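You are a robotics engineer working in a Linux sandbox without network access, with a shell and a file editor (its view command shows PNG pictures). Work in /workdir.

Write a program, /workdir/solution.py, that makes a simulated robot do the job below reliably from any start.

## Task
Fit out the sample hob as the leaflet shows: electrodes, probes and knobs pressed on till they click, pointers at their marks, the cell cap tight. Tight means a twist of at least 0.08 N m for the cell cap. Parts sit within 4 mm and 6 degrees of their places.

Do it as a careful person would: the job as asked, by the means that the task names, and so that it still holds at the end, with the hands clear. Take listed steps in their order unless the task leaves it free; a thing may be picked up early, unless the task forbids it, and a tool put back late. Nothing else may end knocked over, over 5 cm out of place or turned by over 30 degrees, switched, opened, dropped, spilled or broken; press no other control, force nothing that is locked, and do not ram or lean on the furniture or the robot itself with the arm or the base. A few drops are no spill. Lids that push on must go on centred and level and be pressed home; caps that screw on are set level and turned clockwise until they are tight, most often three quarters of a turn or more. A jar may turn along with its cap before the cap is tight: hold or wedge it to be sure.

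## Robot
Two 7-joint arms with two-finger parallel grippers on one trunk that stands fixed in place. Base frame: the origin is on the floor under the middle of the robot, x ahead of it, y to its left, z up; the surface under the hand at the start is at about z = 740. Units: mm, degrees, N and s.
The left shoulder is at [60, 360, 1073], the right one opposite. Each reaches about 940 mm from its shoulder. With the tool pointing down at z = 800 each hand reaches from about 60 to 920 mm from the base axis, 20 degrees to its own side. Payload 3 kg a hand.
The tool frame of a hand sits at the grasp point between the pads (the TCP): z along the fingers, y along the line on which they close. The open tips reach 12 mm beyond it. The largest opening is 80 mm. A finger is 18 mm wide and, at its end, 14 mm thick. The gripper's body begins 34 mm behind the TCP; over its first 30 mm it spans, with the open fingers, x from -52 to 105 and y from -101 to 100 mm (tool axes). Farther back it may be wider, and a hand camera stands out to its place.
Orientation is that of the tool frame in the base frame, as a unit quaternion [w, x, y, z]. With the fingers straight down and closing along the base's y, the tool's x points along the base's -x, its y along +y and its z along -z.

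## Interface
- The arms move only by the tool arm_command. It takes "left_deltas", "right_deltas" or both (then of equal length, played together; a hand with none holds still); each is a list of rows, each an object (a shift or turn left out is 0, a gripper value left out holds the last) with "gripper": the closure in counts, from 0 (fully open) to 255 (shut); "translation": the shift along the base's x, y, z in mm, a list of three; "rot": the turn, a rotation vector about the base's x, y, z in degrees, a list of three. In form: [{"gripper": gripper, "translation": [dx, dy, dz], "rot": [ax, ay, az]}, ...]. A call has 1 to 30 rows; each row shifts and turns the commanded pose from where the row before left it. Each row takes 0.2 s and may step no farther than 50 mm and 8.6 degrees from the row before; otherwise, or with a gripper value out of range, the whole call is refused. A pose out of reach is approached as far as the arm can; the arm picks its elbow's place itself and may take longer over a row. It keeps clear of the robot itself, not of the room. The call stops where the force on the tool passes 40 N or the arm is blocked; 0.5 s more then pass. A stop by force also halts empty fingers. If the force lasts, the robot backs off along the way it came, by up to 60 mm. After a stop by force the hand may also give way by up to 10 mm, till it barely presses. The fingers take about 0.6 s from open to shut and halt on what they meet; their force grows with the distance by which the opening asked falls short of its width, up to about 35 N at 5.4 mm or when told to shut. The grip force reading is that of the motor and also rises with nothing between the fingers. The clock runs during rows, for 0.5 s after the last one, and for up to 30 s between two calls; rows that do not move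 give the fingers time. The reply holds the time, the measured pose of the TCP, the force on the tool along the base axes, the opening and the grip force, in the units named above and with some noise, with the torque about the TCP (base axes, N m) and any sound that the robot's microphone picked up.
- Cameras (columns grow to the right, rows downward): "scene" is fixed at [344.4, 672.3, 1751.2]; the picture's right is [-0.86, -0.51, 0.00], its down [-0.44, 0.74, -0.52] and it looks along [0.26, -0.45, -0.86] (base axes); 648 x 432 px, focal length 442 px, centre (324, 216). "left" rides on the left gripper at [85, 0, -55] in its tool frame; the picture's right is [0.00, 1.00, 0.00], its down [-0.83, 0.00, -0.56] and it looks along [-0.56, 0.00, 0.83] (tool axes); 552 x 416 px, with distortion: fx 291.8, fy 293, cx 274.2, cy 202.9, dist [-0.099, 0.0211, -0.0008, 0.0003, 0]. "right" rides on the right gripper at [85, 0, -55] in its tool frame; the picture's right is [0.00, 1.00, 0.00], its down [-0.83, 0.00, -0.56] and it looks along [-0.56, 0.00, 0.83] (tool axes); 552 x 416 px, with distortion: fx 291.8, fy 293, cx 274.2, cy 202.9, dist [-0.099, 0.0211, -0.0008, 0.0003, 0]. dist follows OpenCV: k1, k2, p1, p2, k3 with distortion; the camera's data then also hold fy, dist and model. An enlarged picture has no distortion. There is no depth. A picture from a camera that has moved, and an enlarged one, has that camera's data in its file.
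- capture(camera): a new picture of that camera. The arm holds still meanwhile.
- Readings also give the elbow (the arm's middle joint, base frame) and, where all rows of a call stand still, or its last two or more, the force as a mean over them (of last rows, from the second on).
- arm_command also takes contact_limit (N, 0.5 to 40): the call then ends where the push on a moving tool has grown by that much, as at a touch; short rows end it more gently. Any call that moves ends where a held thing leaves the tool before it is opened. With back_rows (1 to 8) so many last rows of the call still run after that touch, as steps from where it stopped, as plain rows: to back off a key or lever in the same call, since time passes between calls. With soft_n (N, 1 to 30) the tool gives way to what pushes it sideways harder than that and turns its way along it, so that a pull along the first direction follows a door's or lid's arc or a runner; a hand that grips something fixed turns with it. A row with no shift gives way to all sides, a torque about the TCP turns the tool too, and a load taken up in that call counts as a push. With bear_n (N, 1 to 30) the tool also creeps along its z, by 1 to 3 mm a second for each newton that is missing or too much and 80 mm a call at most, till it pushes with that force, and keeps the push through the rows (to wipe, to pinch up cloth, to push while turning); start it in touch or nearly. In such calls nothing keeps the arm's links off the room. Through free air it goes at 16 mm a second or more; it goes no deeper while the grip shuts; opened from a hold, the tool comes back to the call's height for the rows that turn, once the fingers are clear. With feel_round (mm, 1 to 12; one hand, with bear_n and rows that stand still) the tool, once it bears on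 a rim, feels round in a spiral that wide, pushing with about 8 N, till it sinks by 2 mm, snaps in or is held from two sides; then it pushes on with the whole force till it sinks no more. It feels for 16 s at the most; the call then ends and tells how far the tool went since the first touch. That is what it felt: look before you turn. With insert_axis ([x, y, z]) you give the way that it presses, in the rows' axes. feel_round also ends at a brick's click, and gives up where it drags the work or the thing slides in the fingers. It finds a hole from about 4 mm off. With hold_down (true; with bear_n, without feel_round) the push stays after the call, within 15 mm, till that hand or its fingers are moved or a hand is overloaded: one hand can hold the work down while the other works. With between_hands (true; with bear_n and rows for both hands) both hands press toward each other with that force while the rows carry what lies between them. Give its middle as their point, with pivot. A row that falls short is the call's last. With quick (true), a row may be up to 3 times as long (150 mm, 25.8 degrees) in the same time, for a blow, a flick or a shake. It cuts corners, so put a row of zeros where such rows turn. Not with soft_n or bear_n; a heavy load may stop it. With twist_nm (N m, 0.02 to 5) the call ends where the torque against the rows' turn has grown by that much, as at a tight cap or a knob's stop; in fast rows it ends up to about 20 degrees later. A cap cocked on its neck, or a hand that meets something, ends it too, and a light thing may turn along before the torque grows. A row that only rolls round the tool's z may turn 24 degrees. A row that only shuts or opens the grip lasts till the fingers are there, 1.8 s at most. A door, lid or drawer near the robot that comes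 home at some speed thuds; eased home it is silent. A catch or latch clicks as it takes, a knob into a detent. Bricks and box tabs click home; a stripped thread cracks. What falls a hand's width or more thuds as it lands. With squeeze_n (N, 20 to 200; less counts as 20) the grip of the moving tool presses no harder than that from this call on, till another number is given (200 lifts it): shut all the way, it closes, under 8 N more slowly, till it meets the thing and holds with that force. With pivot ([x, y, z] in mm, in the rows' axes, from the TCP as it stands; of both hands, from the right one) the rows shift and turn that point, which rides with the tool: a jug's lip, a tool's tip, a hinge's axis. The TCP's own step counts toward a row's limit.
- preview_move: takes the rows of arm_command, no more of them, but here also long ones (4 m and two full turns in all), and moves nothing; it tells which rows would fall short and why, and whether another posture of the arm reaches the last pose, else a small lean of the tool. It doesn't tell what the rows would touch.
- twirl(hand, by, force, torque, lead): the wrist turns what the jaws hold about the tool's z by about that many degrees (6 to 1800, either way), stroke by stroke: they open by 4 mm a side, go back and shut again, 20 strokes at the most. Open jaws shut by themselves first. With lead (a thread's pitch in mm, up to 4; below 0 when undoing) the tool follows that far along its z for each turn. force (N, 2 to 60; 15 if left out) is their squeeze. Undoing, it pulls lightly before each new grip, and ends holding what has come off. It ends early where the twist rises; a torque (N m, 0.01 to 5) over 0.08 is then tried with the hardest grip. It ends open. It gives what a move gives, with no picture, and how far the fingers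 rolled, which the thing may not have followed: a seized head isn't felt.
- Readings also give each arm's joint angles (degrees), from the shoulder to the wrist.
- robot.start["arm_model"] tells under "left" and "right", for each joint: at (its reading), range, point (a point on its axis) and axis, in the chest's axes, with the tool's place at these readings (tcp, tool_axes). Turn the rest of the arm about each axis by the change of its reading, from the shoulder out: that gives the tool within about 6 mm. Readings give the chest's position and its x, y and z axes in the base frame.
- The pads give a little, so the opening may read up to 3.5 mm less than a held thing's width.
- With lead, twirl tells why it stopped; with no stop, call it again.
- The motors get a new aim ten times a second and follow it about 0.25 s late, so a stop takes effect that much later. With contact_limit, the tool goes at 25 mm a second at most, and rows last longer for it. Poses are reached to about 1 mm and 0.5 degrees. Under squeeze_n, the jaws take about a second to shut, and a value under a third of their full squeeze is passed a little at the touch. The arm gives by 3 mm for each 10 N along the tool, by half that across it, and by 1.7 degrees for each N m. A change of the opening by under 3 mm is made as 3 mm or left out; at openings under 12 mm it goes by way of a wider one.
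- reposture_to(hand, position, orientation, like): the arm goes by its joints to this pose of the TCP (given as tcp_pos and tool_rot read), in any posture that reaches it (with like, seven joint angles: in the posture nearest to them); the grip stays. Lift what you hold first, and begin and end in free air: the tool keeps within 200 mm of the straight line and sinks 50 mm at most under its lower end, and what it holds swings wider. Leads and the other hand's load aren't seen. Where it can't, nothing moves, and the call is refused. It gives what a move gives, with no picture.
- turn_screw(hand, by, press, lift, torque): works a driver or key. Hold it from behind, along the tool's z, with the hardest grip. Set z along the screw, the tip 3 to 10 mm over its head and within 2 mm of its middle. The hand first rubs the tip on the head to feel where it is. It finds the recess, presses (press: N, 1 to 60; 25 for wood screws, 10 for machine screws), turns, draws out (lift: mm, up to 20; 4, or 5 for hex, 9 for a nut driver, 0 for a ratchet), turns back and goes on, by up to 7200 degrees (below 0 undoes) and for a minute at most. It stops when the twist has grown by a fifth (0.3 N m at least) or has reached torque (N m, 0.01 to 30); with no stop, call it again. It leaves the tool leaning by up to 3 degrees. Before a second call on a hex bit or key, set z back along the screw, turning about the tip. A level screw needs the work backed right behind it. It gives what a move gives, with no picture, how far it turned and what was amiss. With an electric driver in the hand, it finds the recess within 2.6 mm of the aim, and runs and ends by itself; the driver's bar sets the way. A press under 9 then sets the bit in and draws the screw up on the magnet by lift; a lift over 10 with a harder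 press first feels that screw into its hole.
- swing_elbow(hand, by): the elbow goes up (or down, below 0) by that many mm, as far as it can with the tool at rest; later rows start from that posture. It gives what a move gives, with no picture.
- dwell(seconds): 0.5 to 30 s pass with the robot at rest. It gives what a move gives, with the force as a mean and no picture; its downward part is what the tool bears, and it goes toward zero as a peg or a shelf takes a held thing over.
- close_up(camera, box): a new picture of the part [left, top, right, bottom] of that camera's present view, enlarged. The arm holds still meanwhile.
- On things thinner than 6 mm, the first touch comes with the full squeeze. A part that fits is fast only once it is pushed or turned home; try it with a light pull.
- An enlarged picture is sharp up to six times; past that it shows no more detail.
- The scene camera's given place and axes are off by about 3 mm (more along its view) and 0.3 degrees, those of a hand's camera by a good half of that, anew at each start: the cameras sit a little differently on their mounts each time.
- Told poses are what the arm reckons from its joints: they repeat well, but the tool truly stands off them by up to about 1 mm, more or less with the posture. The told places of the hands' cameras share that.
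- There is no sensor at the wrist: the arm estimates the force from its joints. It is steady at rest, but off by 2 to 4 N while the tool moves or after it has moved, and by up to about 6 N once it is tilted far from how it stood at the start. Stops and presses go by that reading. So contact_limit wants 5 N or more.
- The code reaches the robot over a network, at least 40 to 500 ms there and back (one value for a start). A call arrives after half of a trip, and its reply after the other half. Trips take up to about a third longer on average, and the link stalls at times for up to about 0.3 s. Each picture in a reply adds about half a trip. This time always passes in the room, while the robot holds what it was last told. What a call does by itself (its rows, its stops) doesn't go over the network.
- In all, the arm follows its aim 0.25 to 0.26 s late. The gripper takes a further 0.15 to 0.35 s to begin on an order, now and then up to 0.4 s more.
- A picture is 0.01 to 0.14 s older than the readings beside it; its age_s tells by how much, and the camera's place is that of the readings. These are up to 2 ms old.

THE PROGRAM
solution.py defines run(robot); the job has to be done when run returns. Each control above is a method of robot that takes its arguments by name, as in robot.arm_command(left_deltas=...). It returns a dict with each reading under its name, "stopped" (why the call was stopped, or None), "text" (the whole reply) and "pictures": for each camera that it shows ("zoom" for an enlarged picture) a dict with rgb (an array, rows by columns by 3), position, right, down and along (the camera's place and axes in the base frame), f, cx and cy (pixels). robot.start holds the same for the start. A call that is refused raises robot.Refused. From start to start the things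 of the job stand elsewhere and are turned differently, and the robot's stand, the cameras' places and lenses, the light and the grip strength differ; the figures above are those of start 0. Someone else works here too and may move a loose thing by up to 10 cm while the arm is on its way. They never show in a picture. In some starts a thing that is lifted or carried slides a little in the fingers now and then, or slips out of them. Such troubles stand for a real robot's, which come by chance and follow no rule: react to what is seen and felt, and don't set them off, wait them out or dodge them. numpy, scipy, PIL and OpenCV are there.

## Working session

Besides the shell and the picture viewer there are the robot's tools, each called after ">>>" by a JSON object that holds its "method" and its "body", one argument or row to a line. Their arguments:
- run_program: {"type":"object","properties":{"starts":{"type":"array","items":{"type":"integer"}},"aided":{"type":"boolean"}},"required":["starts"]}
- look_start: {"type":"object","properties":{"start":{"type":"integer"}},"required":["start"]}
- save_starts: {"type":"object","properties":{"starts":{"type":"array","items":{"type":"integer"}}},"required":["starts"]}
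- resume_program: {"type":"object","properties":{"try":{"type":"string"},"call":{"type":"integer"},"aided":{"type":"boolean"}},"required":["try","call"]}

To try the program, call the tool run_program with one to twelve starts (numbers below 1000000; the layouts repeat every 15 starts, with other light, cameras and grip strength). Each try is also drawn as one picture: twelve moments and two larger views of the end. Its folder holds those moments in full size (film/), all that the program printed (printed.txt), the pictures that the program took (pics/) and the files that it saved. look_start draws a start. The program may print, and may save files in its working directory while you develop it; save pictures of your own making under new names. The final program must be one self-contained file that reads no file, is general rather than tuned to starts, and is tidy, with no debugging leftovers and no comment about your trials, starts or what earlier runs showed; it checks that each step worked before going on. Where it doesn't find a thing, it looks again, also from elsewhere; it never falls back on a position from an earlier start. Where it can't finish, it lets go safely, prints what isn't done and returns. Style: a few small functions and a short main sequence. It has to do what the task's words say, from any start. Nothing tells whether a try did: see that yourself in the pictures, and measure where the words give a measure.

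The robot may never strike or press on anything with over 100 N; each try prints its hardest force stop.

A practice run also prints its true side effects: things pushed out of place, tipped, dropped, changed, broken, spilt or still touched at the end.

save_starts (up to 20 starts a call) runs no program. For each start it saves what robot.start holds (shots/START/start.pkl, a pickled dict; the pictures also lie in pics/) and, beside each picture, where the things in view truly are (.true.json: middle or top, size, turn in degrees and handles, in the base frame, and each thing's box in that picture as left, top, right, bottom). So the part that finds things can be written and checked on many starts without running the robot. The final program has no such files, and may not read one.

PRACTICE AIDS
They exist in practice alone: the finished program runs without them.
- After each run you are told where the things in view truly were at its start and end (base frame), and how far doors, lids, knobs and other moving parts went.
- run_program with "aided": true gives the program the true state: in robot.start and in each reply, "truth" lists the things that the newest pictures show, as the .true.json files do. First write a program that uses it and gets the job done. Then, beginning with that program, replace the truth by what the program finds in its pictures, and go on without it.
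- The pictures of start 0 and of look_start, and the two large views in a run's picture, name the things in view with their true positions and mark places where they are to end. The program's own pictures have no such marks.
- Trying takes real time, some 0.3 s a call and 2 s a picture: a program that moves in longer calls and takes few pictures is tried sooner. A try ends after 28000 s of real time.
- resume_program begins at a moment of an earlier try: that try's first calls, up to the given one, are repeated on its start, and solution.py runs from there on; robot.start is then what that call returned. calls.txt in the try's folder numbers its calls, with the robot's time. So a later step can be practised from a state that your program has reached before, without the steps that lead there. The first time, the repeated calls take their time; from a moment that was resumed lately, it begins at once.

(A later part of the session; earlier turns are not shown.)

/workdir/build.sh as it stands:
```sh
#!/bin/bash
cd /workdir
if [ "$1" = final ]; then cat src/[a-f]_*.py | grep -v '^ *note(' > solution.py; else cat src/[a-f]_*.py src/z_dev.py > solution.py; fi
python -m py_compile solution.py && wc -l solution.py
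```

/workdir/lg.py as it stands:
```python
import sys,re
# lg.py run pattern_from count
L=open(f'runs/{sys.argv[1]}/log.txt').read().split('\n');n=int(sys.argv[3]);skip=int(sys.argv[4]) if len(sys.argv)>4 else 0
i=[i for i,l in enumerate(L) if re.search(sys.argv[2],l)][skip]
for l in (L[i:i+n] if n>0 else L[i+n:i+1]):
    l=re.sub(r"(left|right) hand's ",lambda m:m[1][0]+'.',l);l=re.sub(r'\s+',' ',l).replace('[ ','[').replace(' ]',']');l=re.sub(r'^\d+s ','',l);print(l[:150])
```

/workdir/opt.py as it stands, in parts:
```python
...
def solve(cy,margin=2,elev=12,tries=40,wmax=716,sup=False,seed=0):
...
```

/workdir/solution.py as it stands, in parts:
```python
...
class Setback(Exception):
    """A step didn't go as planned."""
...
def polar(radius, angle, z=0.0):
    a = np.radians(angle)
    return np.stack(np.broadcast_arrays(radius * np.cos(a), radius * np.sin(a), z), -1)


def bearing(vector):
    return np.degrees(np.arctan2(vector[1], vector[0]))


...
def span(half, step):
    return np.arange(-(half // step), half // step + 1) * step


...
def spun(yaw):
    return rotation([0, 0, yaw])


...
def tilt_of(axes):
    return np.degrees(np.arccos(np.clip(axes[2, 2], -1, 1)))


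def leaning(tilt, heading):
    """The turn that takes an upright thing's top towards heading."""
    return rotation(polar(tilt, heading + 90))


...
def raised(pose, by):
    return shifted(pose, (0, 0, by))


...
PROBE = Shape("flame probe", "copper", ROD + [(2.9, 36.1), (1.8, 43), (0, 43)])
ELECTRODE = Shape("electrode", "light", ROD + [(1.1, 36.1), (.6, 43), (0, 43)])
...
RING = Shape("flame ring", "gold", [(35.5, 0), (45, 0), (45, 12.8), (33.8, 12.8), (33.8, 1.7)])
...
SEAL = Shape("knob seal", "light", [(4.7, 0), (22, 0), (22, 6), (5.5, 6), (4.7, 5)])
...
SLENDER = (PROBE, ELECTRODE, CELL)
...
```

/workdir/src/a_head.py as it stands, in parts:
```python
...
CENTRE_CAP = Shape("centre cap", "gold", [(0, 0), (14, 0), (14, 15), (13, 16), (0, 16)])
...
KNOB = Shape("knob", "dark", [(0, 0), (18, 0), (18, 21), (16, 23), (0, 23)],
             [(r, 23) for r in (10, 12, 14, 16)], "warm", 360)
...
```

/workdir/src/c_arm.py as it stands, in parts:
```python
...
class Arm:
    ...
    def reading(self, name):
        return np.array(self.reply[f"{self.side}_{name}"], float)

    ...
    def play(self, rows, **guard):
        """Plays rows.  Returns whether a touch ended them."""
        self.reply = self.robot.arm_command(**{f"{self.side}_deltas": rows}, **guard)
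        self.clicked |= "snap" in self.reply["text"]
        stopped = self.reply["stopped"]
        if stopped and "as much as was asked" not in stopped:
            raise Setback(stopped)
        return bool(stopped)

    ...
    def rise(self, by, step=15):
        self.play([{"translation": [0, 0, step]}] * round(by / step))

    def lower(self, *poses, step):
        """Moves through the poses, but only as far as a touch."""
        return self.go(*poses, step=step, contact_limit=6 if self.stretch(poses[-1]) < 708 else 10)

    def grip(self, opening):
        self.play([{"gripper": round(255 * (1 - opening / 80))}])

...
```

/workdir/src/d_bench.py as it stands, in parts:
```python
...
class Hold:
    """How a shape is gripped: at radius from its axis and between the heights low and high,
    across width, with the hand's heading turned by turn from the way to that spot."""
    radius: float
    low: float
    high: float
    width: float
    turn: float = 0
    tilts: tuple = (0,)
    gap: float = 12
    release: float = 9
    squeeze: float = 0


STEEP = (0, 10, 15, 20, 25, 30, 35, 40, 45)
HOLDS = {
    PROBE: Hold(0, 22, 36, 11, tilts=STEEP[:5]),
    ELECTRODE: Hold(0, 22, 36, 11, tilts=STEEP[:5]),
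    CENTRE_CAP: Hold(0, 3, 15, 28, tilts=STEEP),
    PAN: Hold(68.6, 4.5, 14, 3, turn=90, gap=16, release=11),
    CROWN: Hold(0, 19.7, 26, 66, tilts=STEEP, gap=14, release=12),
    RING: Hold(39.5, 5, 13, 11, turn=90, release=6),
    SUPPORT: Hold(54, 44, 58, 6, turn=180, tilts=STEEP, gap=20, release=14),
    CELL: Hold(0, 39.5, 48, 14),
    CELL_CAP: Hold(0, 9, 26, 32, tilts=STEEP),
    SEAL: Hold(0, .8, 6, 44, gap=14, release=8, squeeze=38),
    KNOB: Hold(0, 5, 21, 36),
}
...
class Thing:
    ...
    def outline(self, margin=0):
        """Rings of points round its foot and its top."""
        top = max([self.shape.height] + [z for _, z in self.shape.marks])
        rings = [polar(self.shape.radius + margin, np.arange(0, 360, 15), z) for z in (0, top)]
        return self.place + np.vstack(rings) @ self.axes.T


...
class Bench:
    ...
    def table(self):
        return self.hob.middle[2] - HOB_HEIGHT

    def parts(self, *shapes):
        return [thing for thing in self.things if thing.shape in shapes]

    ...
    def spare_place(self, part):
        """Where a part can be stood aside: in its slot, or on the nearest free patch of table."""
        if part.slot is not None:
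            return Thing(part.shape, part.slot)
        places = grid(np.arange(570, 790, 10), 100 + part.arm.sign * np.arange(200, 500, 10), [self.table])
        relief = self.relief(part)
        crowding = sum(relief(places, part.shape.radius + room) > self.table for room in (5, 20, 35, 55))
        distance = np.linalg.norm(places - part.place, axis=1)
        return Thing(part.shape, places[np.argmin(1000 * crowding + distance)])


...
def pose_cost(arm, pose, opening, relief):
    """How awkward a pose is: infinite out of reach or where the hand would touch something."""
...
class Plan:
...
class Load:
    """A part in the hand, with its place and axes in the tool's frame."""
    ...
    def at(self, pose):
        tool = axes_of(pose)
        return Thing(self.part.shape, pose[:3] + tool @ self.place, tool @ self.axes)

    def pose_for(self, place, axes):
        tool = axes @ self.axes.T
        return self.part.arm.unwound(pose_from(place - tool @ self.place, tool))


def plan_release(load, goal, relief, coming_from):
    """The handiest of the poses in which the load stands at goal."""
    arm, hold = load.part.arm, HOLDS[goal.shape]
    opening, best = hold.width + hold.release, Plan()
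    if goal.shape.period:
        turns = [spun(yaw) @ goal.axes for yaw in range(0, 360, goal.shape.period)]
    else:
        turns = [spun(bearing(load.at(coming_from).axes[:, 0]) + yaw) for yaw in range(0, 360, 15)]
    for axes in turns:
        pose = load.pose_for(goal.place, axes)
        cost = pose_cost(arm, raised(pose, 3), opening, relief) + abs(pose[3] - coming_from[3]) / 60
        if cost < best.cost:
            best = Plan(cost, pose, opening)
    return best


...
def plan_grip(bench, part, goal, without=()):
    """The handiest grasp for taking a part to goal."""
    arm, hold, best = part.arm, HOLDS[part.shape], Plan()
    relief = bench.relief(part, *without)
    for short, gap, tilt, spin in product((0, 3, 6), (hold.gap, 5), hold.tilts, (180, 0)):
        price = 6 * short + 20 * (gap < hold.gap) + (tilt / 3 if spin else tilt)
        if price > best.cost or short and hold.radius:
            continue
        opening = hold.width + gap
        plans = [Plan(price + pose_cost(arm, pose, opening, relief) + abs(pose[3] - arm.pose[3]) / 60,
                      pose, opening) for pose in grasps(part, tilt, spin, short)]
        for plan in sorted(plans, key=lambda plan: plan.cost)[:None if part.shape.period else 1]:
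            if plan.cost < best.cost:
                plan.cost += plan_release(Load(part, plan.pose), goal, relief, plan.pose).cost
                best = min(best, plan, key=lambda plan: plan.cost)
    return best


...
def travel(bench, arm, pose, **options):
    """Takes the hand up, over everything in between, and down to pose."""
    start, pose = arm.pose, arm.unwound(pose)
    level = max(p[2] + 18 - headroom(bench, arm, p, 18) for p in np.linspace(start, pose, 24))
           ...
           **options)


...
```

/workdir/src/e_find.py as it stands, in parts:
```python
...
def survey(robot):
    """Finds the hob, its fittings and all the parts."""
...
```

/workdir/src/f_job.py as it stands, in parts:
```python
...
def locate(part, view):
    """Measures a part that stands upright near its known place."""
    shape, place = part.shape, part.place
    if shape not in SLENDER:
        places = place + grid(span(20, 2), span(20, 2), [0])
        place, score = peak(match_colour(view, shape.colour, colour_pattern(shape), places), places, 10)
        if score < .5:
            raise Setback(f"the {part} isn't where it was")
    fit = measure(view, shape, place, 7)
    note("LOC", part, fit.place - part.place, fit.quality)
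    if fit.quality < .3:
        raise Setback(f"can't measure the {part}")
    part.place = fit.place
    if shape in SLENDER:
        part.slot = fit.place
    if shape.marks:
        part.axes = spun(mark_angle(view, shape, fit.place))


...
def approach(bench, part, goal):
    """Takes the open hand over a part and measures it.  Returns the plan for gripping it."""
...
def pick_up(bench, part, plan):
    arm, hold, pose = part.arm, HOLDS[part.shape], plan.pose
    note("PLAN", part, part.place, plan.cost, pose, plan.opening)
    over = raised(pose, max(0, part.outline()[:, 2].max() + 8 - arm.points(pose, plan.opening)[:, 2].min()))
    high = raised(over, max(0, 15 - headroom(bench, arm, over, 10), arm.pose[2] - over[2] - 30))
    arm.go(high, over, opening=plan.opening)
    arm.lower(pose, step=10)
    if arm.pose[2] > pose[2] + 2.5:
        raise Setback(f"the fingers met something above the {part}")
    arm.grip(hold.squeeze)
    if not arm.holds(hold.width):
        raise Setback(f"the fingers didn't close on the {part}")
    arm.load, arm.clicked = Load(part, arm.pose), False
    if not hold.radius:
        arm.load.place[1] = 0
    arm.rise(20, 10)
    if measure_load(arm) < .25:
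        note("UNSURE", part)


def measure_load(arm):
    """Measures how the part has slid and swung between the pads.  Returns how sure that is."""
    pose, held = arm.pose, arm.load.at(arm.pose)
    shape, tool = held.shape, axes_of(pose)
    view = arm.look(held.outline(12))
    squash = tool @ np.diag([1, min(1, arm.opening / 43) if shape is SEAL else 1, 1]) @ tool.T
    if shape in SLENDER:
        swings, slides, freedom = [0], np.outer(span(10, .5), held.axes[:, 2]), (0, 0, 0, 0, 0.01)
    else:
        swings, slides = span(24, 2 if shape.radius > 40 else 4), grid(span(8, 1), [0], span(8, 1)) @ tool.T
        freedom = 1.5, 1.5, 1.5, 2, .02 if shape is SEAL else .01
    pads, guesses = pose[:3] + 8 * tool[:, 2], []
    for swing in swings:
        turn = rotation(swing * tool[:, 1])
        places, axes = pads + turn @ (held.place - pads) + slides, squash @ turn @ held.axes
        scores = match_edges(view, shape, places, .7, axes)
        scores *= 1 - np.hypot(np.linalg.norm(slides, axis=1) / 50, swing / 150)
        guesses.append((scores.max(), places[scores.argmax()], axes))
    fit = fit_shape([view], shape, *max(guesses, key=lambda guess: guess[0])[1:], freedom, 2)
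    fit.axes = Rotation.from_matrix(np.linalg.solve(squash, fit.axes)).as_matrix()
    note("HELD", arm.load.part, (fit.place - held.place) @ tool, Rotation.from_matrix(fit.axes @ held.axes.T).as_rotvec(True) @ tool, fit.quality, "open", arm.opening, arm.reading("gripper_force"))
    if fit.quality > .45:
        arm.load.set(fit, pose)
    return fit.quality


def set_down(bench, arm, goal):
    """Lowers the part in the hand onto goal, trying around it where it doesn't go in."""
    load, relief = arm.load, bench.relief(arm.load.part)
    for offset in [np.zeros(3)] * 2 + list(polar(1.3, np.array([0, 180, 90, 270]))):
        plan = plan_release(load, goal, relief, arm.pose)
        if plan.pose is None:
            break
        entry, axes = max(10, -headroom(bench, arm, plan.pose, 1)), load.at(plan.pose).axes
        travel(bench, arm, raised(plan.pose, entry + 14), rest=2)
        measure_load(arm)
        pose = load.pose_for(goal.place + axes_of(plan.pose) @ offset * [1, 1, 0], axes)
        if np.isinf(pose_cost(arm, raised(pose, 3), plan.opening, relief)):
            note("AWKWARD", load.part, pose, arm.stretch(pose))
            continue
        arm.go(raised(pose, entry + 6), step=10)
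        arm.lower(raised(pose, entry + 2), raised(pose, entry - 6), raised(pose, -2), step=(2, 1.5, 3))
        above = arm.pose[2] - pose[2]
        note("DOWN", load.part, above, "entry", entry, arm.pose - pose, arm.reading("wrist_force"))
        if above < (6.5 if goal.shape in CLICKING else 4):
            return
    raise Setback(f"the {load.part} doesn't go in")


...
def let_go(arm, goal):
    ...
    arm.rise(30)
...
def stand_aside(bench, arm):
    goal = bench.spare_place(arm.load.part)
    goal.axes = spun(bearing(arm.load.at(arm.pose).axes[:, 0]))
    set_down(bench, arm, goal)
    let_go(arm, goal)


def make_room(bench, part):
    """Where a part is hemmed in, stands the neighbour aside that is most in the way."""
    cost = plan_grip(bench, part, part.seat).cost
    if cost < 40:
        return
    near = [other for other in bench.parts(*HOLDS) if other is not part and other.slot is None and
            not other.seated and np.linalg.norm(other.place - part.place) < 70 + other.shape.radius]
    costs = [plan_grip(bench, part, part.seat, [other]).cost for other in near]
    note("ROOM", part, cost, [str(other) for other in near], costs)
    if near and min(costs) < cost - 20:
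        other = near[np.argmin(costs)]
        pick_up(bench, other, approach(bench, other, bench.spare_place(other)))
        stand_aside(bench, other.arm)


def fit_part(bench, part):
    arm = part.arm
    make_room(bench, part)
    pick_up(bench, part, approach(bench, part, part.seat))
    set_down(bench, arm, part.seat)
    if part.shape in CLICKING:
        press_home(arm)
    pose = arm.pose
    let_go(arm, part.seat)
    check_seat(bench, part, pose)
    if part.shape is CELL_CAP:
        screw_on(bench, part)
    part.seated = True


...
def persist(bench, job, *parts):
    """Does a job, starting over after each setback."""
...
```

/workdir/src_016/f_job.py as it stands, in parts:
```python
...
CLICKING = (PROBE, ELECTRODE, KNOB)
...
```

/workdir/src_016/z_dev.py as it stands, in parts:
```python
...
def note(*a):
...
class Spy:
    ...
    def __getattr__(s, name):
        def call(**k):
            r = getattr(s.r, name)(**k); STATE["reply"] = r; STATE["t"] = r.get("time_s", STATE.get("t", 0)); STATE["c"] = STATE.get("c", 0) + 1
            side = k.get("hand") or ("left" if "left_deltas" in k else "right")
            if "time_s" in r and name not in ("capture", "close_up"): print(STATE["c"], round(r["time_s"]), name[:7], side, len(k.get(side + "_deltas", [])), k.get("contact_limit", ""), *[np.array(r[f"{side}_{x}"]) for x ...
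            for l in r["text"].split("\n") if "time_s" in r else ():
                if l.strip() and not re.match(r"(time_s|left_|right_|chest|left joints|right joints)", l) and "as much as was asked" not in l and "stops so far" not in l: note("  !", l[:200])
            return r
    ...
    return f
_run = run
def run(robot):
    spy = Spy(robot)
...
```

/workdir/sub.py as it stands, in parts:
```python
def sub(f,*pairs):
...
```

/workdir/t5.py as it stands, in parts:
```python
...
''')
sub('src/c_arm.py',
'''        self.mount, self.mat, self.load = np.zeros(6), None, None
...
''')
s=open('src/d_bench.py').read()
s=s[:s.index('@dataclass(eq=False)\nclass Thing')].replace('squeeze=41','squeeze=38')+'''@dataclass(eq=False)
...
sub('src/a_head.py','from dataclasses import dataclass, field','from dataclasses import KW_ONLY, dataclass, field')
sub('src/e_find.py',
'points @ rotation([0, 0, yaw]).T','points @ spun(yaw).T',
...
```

View /workdir/m.png

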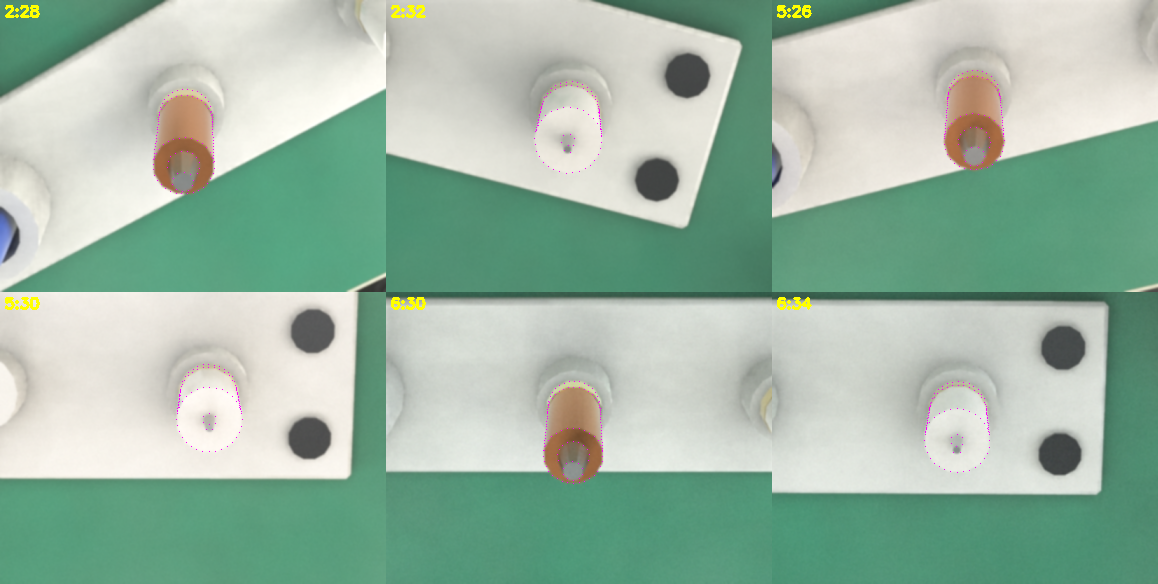

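```bash
cd /workdir && python - <<'E'
from sub import sub
sub('src/c_arm.py','''    def grip(self, opening):''','''    def feel_in(self):
        """Feels round for the hole that the foot of a held pin stands next to."""
        self.play([{}] * 2, bear_n=12, feel_round=3, insert_axis=[0, 0, -1])

    def grip(self, opening):''',
'''        if stopped and "as much as was asked" not in stopped:''','''        if stopped and "as much as was asked" not in stopped and "feel_round" not in guard:''')
sub('src/d_bench.py','''def plan_release(load, goal, relief, coming_from):
    """The handiest of the poses in which the load stands at goal."""
    arm, hold = load.part.arm, HOLDS[goal.shape]
    opening, best = hold.width + hold.release, Plan()
    if goal.shape.period:
        turns = [spun(yaw) @ goal.axes for yaw in range(0, 360, goal.shape.period)]
    else:
        turns = [spun(bearing(load.at(coming_from).axes[:, 0]) + yaw) for yaw in range(0, 360, 15)]
    for axes in turns:
        pose = load.pose_for(goal.place, axes)
        cost = pose_cost(arm, raised(pose, 3), opening, relief) + abs(pose[3] - coming_from[3]) / 60
''','''def plan_release(load, goal, period, relief, coming_from):
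    """The handiest of the poses in which the load stands at goal, or turned on by a period."""
    arm, hold = load.part.arm, HOLDS[goal.shape]
    opening, best = hold.width + hold.release, Plan()
    for yaw in range(0, 360, period or 15):
        pose = load.pose_for(goal.place, spun(yaw) @ goal.axes)
        cost = pose_cost(arm, raised(pose, 4), opening, relief) + abs(pose[3] - coming_from[3]) / 60
''',
'''                plan.cost += plan_release(Load(part, plan.pose), goal, relief, plan.pose).cost
''','''                load = Load(part, plan.pose)
                plan.cost += plan_release(load, goal, part.shape.period, relief, plan.pose).cost
''',
'''        """Where a part can be stood aside: in its slot, or on the nearest free patch of table."""
        if part.slot is not None:
            return Thing(part.shape, part.slot)
''','''        """The nearest free patch of table where a part can be stood aside."""
''','''        return Thing(part.shape, places[np.argmin(1000 * crowding + distance)])''','''        return places[np.argmin(1000 * crowding + distance)]''',
'''    RING: Hold(39.5, 5, 13, 11,''','''    RING: Hold(39.5, 5.3, 13, 11,''')
sub('src/f_job.py','''    arm.rise(20, 10)
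    if measure_load(arm) < .25:
        note("UNSURE", part)
''','''    if part.shape not in SLENDER and measure_load(arm) < .3:
        note("UNSURE", part)
    arm.rise(20, 10)
''',
'''np.diag([1, min(1, arm.opening / 43) if shape is SEAL else 1, 1])''','''np.diag([1.014, .964, 1] if shape is SEAL else [1, 1, 1])''',
'''    fit.axes = Rotation.from_matrix(np.linalg.solve(squash, fit.axes)).as_matrix()
''','''    fit.axes = Rotation.from_matrix(np.linalg.solve(squash, fit.axes)).as_matrix()
    # Blur and squash make a thing look a little bigger, and so nearer, than it is.
    sight = (view.eye - fit.place) / np.linalg.norm(view.eye - fit.place)
    raw = (fit.place - held.place) @ sight
    fit.place -= sight * np.clip((fit.place - held.place) @ sight, 0, 3 if shape is SEAL else 1)
''','''fit.quality, "open", arm.opening''','''fit.quality, "ray", raw, "open", arm.opening''',
'''    if shape in SLENDER:
        swings, slides, freedom = [0], np.outer(span(10, .5), held.axes[:, 2]), (0, 0, 0, 0, 0.01)
''','''    if shape in SLENDER:
        swings, slides, freedom = [0], np.outer(span(10, .5), held.axes[:, 2]), (0, 0, 0, 0, 0.01)
''',
'''3 if shape is SEAL else 1)
    note''','''3 if shape is SEAL else shape not in SLENDER)
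    note''',
'''plan_release(load, goal, relief, arm.pose)''','''plan_release(load, goal, goal.shape.period, relief, arm.pose)''',
'''pose_cost(arm, raised(pose, 3), plan.opening''','''pose_cost(arm, raised(pose, 4), plan.opening''',
'''        above = arm.pose[2] - pose[2]
        note("DOWN", load.part, above, "entry", entry, arm.pose - pose, arm.reading("wrist_force"))
        if above < (6.5 if goal.shape in CLICKING else 4):
            return
''','''        note("DOWN", load.part, arm.pose[2] - pose[2], "entry", entry, arm.pose - pose, arm.reading("wrist_force"))
        if goal.shape in SLENDER and arm.pose[2] > pose[2] + 4.5:
            arm.feel_in()
            note("FELT", arm.pose - pose, arm.reading("wrist_force"), arm.reply["stopped"])
        if arm.clicked or arm.pose[2] < pose[2] + 4.5:
            return
''',
'''    goal = bench.spare_place(arm.load.part)
    goal.axes = spun(bearing(arm.load.at(arm.pose).axes[:, 0]))
    set_down(bench, arm, goal)
    let_go(arm, goal)
''','''    """Puts the part in the hand back in its slot, or on the table as upright as the hand can."""
    load, part = arm.load, arm.load.part
    if part.slot is not None:
        set_down(bench, arm, Thing(part.shape, part.slot))
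        return let_go(arm, Thing(part.shape, part.slot))
    place, relief, axes = bench.spare_place(part), bench.relief(part), load.at(arm.pose).axes
    for tilt in np.arange(0, tilt_of(axes) + 5, 5):
        goal = Thing(part.shape, place, leaning(tilt - tilt_of(axes), bearing(axes[:, 2])) @ axes)
        goal.place = place + [0, 0, place[2] - goal.outline()[:, 2].min()]
        plan = plan_release(load, goal, 0, relief, arm.pose)
        if plan.cost < 60:
            travel(bench, arm, raised(plan.pose, 20))
            arm.lower(raised(plan.pose, -2), step=3)
            part.fallen = tilt > 15
            return let_go(arm, Thing(part.shape, place, spun(bearing(load.at(arm.pose).axes[:, 0]))))
    raise Setback(f"no room for standing the {part} aside")
''',
'''approach(bench, other, bench.spare_place(other))''','''approach(bench, other, other)''')
sub('src/e_find.py','''    arm = part.arm
    spots =''','''    arm = part.arm
    if part.shape in SLENDER:
        raise Setback(f"can't find the {part}")
    spots =''')
s=open('src/z_dev.py').read()
s=s.replace('''_run = run
''','''_print = print
def print(*a, **k):
    if k.get("file") or a[0] == "CRASH" or not str(a[0]).startswith("Starting"): _print(*a, **k)
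#EXP
_run = run
''')
open('src/z_dev.py','w').write(s)
open('build.sh','w').write('''#!/bin/bash
cd /workdir
if [ "$1" = final ]; then cat src/[a-f]_*.py | grep -v '^ *note(' > solution.py
elif [ -n "$1" ]; then (cat src/[a-f]_*.py; sed "/^#EXP/r $1" src/z_dev.py) > solution.py
else cat src/[a-f]_*.py src/z_dev.py > solution.py; fi
python -m py_compile solution.py && wc -l solution.py
''')
E
cat > x_rods.py <<'E'
def run(robot):
    bench = survey(robot)
    rng = np.random.default_rng(int(abs(robot.start["right_tcp_pos"][0]) * 10))
    for part in sorted(bench.parts(PROBE, ELECTRODE), key=lambda p: p.arm.side):
        err = polar(rng.uniform(1, 2.2), rng.uniform(0, 360)); note("ERR", err)
        part.offset = part.offset + err
        persist(bench, fit_part, part)
    for part in bench.parts(SEAL):
        persist(bench, fit_part, part)
E
./build.sh x_rods.py
```

```text
1280 solution.py
```

>>> {"method": "run_program", "body": {
  "starts": [33,43],
  "aided": true
}}

```text
start 33: the program ran to its end; ended at 274 s after 139 calls; force stops 0; side effects: none; picture: runs/018_start33/film.png
truly, at the start (base frame, mm): drip pan middle [623.0, 443.0, 747.0], turned -100.0 degrees; burner crown middle [902.0, 621.0, 753.0], turned -60.0 degrees; flame ring middle [689.0, 623.0, 746.0], turned -82.0 degrees; centre cap middle [599.0, 277.0, 748.0], turned -100.0 degrees; pan support middle [821.0, 427.0, 769.0], turned -89.0 degrees; knob seal middle [569.0, 588.0, 743.0], turned -78.0 degrees; drip pan middle [624.0, -245.0, 747.0], turned -100.0 degrees; burner crown middle [874.0, -424.0, 753.0], turned -78.0 degrees; flame ring middle [704.0, -410.0, 746.0], turned -109.0 degrees; centre cap middle [602.0, -60.0, 748.0], turned -72.0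 degrees; pan support middle [845.0, -232.0, 769.0], turned -91.0 degrees; knob seal middle [587.0, -375.0, 743.0], turned -54.0 degrees; igniter cell middle [588.0, 100.0, 769.0], turned -90.0 degrees; burner electrode middle [588.0, 195.0, 767.0], turned -90.0 degrees; flame probe middle [588.0, 150.0, 767.0], turned -90.0 degrees; pointer knob middle [595.0, 328.0, 751.0], turned -90.0 degrees
truly, at the end (base frame, mm): drip pan middle [623.0, 443.0, 747.0], turned -100.0 degrees; burner crown middle [902.0, 621.0, 753.0], turned -60.0 degrees; flame ring middle [689.0, 623.0, 746.0], turned -82.0 degrees; centre cap middle [599.0, 277.0, 748.0], turned -100.0 degrees; pan support middle [821.0, 427.0, 769.0], turned -89.0 degrees; knob seal middle [685.0, 175.0, 801.0], turned -68.0 degrees; drip pan middle [624.0, -245.0, 747.0], turned -100.0 degrees; burner crown middle [874.0, -424.0, 753.0], turned -78.0 degrees; flame ring middle [704.0, -410.0, 746.0], turned -109.0 degrees; centre cap middle [602.0, -60.0, 748.0], turned -72.0 degrees; pan support middle [845.0, -232.0, 769.0], turned -91.0 degrees; knob seal middle [685.0, 25.0, 801.0], turned -94.0 degrees; igniter cell middle [588.0, 100.0, 769.0], turned -90.0 degrees; burner electrode middle [832.0, 222.0, 822.0], turned -90.0 degrees; flame probe middle [789.0, 222.0, 821.0], turned -90.0 degrees; pointer knob middle [595.0, 328.0, 751.0], turned -90.0 degrees

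start 43: the program ran to its end; ended at 233 s after 130 calls; force stops 0; side effects: none; picture: runs/018_start43/film.png
truly, at the start (base frame, mm): drip pan middle [645.0, 430.0, 747.0], turned -90.0 degrees; burner crown middle [871.0, 607.0, 753.0], turned -93.0 degrees; flame ring middle [696.0, 577.0, 746.0], turned -86.0 degrees; centre cap middle [604.0, 261.0, 748.0], turned -91.0 degrees; pan support middle [817.0, 428.0, 769.0], turned -95.0 degrees; knob seal middle [583.0, 565.0, 743.0], turned -71.0 degrees; drip pan middle [677.0, -235.0, 747.0], turned -90.0 degrees; burner crown middle [851.0, -417.0, 753.0], turned -74.0 degrees; flame ring middle [707.0, -381.0, 746.0], turned -84.0 degrees; centre cap middle [587.0, -70.0, 748.0], turned -101.0 degrees; pan support middle [868.0, -240.0, 769.0], turned -87.0 degrees; knob seal middle [563.0, -404.0, 743.0], turned -94.0 degrees; igniter cell middle [588.0, 100.0, 769.0], turned -90.0 degrees; burner electrode middle [588.0, 195.0, 767.0], turned -90.0 degrees; flame probe middle [588.0, 150.0, 767.0], turned -90.0 degrees; pointer knob middle [612.0, 309.0, 751.0], turned -90.0 degrees
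truly, at the end (base frame, mm): drip pan middle [645.0, 430.0, 747.0], turned -90.0 degrees; burner crown middle [871.0, 607.0, 753.0], turned -93.0 degrees; flame ring middle [696.0, 577.0, 746.0], turned -86.0 degrees; centre cap middle [604.0, 261.0, 748.0], turned -91.0 degrees; pan support middle [817.0, 428.0, 769.0], turned -95.0 degrees; knob seal middle [685.0, 175.0, 801.0], turned -67.0 degrees; drip pan middle [677.0, -235.0, 747.0], turned -90.0 degrees; burner crown middle [851.0, -417.0, 753.0], turned -74.0 degrees; flame ring middle [707.0, -381.0, 746.0], turned -84.0 degrees; centre cap middle [587.0, -70.0, 748.0], turned -101.0 degrees; pan support middle [868.0, -240.0, 769.0], turned -87.0 degrees; knob seal middle [685.0, 24.0, 801.0], turned -90.0 degrees; igniter cell middle [588.0, 100.0, 769.0], turned -90.0 degrees; burner electrode middle [832.0, 222.0, 822.0], turned -90.0 degrees; flame probe middle [789.0, 222.0, 822.0], turned -89.0 degrees; pointer knob middle [612.0, 309.0, 751.0], turned -90.0 degrees
```

```bash
cd /workdir && for r in 018_start33 018_start43; do python lg.py $r ERR 200 | grep -E "ERR|DOWN|FELT|PRESS|SETB|!|seal" | grep -v -E "LOC|PLAN" | cut -c1-170 | head -48; done
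```

```text
c30 p11 ERR [-1.6 -0.6 0.]
c40 p13 DOWN l.flame probe 8.5 entry 10 [0.5 0.8 8.5 -0.1 0.1 -0.1] [2.7 1.6 1.1]
c41 p13 ! the left tool went since the first touch: [0.7, 0.2, -6.6]
c41 p13 ! heard: snap
c41 p13 ! stopped in row 2 (left hand): it sank and bears again, or is held from two sides; the commanded pose is now the measured one
c41 p13 FELT [1.3 1. 0. -0.1 -0.8 -0.2] [0.6 0.4 2.5] stopped in row 2 (left hand): it sank and bears again, or is held from two sides; the commanded 
c45 p14 ERR [1.1 -0. 0.]
c55 p16 DOWN l.electrode 1.4 entry 10 [-0.8 0.3 1.4 0. 0.3 -0.1] [0. 1.4 1.5]
c56 p16 ! heard: snap
c56 p16 PRESS [831.3 222.2 833.6 -0.2 0.3 -0.1] [-2.3 1. 3.6] True
c60 p17 ERR [1.2 -1.4 0.]
c72 p19 DOWN r.flame probe 8.4 entry 10 [-0.3 -0.2 8.4 -0. -0.1 0.] [0.4 -0.8 1.1]
c73 p19 ! the right tool went since the first touch: [-2.8, 2.4, -5.2]
c73 p19 ! stopped in row 2 (right hand): it sank and bears again, or is held from two sides; the commanded pose is now the measured one
c73 p19 FELT [-3. 2.5 3.3 0.5 1. 0.5] [-1.4 -0.4 1.] stopped in row 2 (right hand): it sank and bears again, or is held from two sides; the commanded 
c74 p19 ! heard: snap
c74 p19 PRESS [783.9 -21.9 836.4 180.2 26.6 0.2] [-0.7 -2.4 18.] True
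c78 p20 ERR [0.1 1. 0.]
c88 p22 DOWN r.electrode 1.0 entry 10 [0.1 0.5 1. -0.1 -0.2 0.1] [0. 1.5 3.5]
c89 p22 ! heard: snap
c89 p22 PRESS [828.9 -22. 837.2 180. 20.1 0.3] [-10.6 -4.7 23.8] True
c100 p25 HELD l.knob seal [-0.7 -1. -0.2] [0.1 0.6 0.] 0.87 ray -0.41 open 40.5 11.5
c103 p26 HELD l.knob seal [-0.6 0. -0.] [0. -0. -0.] 0.82 ray -0.42 open 40.5 11.3
c105 p26 DOWN l.knob seal 10.4 entry 21.0 [0.6 -0.2 10.4 0.3 -0.3 -0.3] [0.2 0.1 0.5]
c107 p27 HELD l.knob seal [-0.3 -0.2 -0.3] [0.1 4. -0.] 0.67 ray 1.26 open 40.0 12.1
c109 p27 DOWN l.knob seal 1.19 entry 21.0 [0. -0.2 1.2 -0.1 0.2 -0.1] [-0.7 0.4 0.8]
c113 p28 SEAT l.knob seal [0.1 0. 0.] 0.8 [-0.1 0. 0.3] 0.25 0.81 0
c120 p30 HELD r.knob seal [-0.6 1.6 -0.7] [-0.5 -0.2 -0.] 0.83 ray 0.53 open 40.7 14.5
c123 p31 HELD r.knob seal [-0.7 0.2 0.9] [-0.1 -0. -0.] 0.8 ray -1.14 open 40.7 14.5
c125 p31 DOWN r.knob seal 13.14 entry 21.0 [-0.3 0.1 13.1 0.1 -0.1 0.] [-0.8 1.5 -0.8]
c127 p32 HELD r.knob seal [-0. -0.3 -0.] [-0. 2. -0.] 0.63 ray 1.8 open 42.7 21.8
c129 p32 DOWN r.knob seal 13.22 entry 21.0 [0.2 0.4 13.2 -0.2 0.1 -0.1] [2.5 0.8 -1.6]
c131 p33 HELD r.knob seal [-1.2 0.3 -1.5] [-2.2 -23.3 -0.4] 0.53 ray 2.58 open 42.1 20.2
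c131 p33 AWKWARD r.knob seal [682.2 25.3 810.8 164.5 21.7 -3.] 596.79
c133 p34 HELD r.knob seal [0.5 0.5 0.7] [-0.1 -0.4 -0.3] 0.5 ray 1.81 open 42.1 19.4
c135 p34 DOWN r.knob seal 3.0 entry 21.0 [-0. 0.2 3. 0. -0.1 -0.1] [1. -0.2 0.4]
c139 p35 SEAT r.knob seal [-0.4 0.3 -0.] 0.79 [-0.4 0.3 0.2] 0.52 0.8 0
c30 p11 ERR [0.4 1.4 0.]
c40 p13 DOWN l.flame probe 6.4 entry 10 [-0.2 -1.4 6.4 -0.1 -0.1 -0.2] [-0.6 -2.3 -1.5]
c41 p13 ! the left tool went since the first touch: [-1.5, 0.1, -3.6]
c41 p13 FELT [-1.5 -1. 1.7 -0.3 0.5 -0.3] [4.7 -2.7 9.6] None
c42 p13 ! heard: snap
c42 p13 PRESS [788.8 222.2 830.7 0.6 0.8 -0.5] [-2.3 -1.6 27.1] True
c46 p14 ERR [1.4 0.2 0.]
c56 p16 DOWN l.electrode 7.8 entry 10 [-0.4 -0.2 7.8 0. -0.1 -0.] [-0.5 0.4 -0.2]
c57 p16 ! the left tool went since the first touch: [-0.4, 0.1, -5.2]
c57 p16 ! stopped in row 2 (left hand): it sank and bears again, or is held from two sides; the commanded pose is now the measured one
c57 p16 FELT [-1.1 -0.2 2.4 -0.1 0.3 -0.1] [-0.7 -0.4 0.6] stopped in row 2 (left hand): it sank and bears again, or is held from two sides; the comma
c58 p16 ! heard: snap
c58 p16 PRESS [831.7 222. 833.8 0.1 1.3 -0.1] [-3. 0.3 2.5] True
c62 p17 ERR [1. 0.8 0.]
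c76 p19 DOWN r.flame probe 9.6 entry 10 [0.7 0.3 9.6 0. 0. 0.] [-2.4 1.5 -1.2]
c77 p19 ! the right tool went since the first touch: [-3.5, 0.2, -5.5]
c77 p19 ! stopped in row 2 (right hand): it sank and bears again, or is held from two sides; the commanded pose is now the measured one
c77 p19 FELT [-2.6 0.6 3.9 0.2 0.4 -0.7] [0. 0.4 1.3] stopped in row 2 (right hand): it sank and bears again, or is held from two sides; the commanded
c78 p19 ! heard: snap
c78 p19 PRESS [786.7 -21.5 835.8 180.2 25.8 -0.4] [-7. -3.8 19.] True
c82 p20 ERR [0.1 -1.3 0.]
c92 p22 DOWN r.electrode 9.2 entry 10 [0.6 0.2 9.2 -0. 0.1 0.2] [-0.7 0.4 0.5]
c93 p22 ! the right tool went since the first touch: [0.1, 1.1, -7.0]
c93 p22 ! stopped in row 2 (right hand): it sank and bears again, or is held from two sides; the commanded pose is now the measured one
c93 p22 FELT [0.4 1.3 2.3 -0. 0.2 0.5] [-1.5 0.9 2.] stopped in row 2 (right hand): it sank and bears again, or is held from two sides; the commanded 
c94 p22 ! heard: snap
c94 p22 PRESS [831.6 -22.2 835.7 180. 20.7 0.3] [-15.8 -4.4 22.8] True
c105 p25 HELD l.knob seal [-0.7 0.2 -0.9] [0.4 0.8 0.] 0.88 ray 2.02 open 39.6 7.0
c108 p26 HELD l.knob seal [0.1 0.1 0.1] [-0.8 -0.3 0.] 0.73 ray 0.4 open 39.6 5.9
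c110 p26 DOWN l.knob seal 0.54 entry 21.0 [0.3 -0.5 0.5 0.2 -0.2 -0.1] [0. -1.5 1.4]
c114 p27 SEAT l.knob seal [-0.3 -0.6 0.] 0.8 [-0.4 -0.6 0.2] 0.1 0.79 0
c121 p29 HELD r.knob seal [-0.2 0. -0.3] [-0.3 0.2 -0.] 0.88 ray 0.11 open 40.6 11.1
c124 p30 HELD r.knob seal [-0.7 0.2 0.1] [-0.1 -0. 0.] 0.83 ray -0.56 open 40.6 10.9
c126 p30 DOWN r.knob seal -0.27 entry 21.0 [0.1 -0.8 -0.3 0. 0.1 -0.] [-0.7 1.7 0.4]
c130 p31 SEAT r.knob seal [-0.6 -0.7 0.] 0.76 [-0.3 -0.7 0.4] 0.27 0.78 0
```

```bash
cd /workdir && python lg.py 018_start33 "PLAN right hand's flame probe" 1; python - <<'E'
from sub import sub
sub('src/d_bench.py','''    squeeze: float = 0
''','''    squeeze: float = 0
    drop: float = 4.5
''','''squeeze=38),''','''squeeze=36, drop=15),''','''    CENTRE_CAP: Hold(0, 3, 15, 28, tilts=STEEP),''','''    CENTRE_CAP: Hold(0, 3, 15, 28, tilts=STEEP, drop=7),''',
'''gap=16, release=11),''','''gap=16, release=11, drop=7),''','''gap=20, release=14),''','''gap=20, release=14, drop=7),''',
'''    KNOB: Hold(0, 5, 21, 36),''','''    KNOB: Hold(0, 5, 21, 36, drop=8),''',
'''    across width, with the hand's heading turned by turn from the way to that spot."""''','''    across width, with the hand's heading turned by turn from the way to that spot.  The jaws
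    open by gap more for taking it and by release for leaving it; they close to squeeze.  From
    drop above its seat downwards, it is on its guide."""''')
sub('src/f_job.py','''[1.014, .964, 1]''','''[1.018, .955, 1]''',
'''    fit.place -= sight * np.clip((fit.place - held.place) @ sight, 0, 3 if shape is SEAL else shape not in SLENDER)
''','''    if shape not in SLENDER:
        fit.place -= sight * np.clip((fit.place - held.place) @ sight, *((-3, 3) if shape is SEAL else (0, 1)))
''',
'''        if goal.shape in SLENDER and arm.pose[2] > pose[2] + 4.5:''','''        if goal.shape in SLENDER and arm.pose[2] > pose[2] + drop:''',
'''        if arm.clicked or arm.pose[2] < pose[2] + 4.5:''','''        if arm.clicked or arm.pose[2] < pose[2] + drop:''',
'''    load, relief = arm.load, bench.relief(arm.load.part)
''','''    load, relief, drop = arm.load, bench.relief(arm.load.part), HOLDS[goal.shape].drop
''')
sub('src/z_dev.py','''and "stops so far" not in l''','''and "stops so far" not in l and "it sank and bears" not in l and "since the first touch" not in l''')
E
sed -i 's/arm.reading("wrist_force"), arm.reply\["stopped"\])/arm.reading("wrist_force"), (arm.reply["stopped"] or "")[-70:-45])/' src/f_job.py; ./build.sh
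```

```text
c63 p18 PLAN r.flame probe [586.4 49. 746.] 15.34 [587.3 47.5 783.1 -60. -12.5 21.7] 23
1275 solution.py
```

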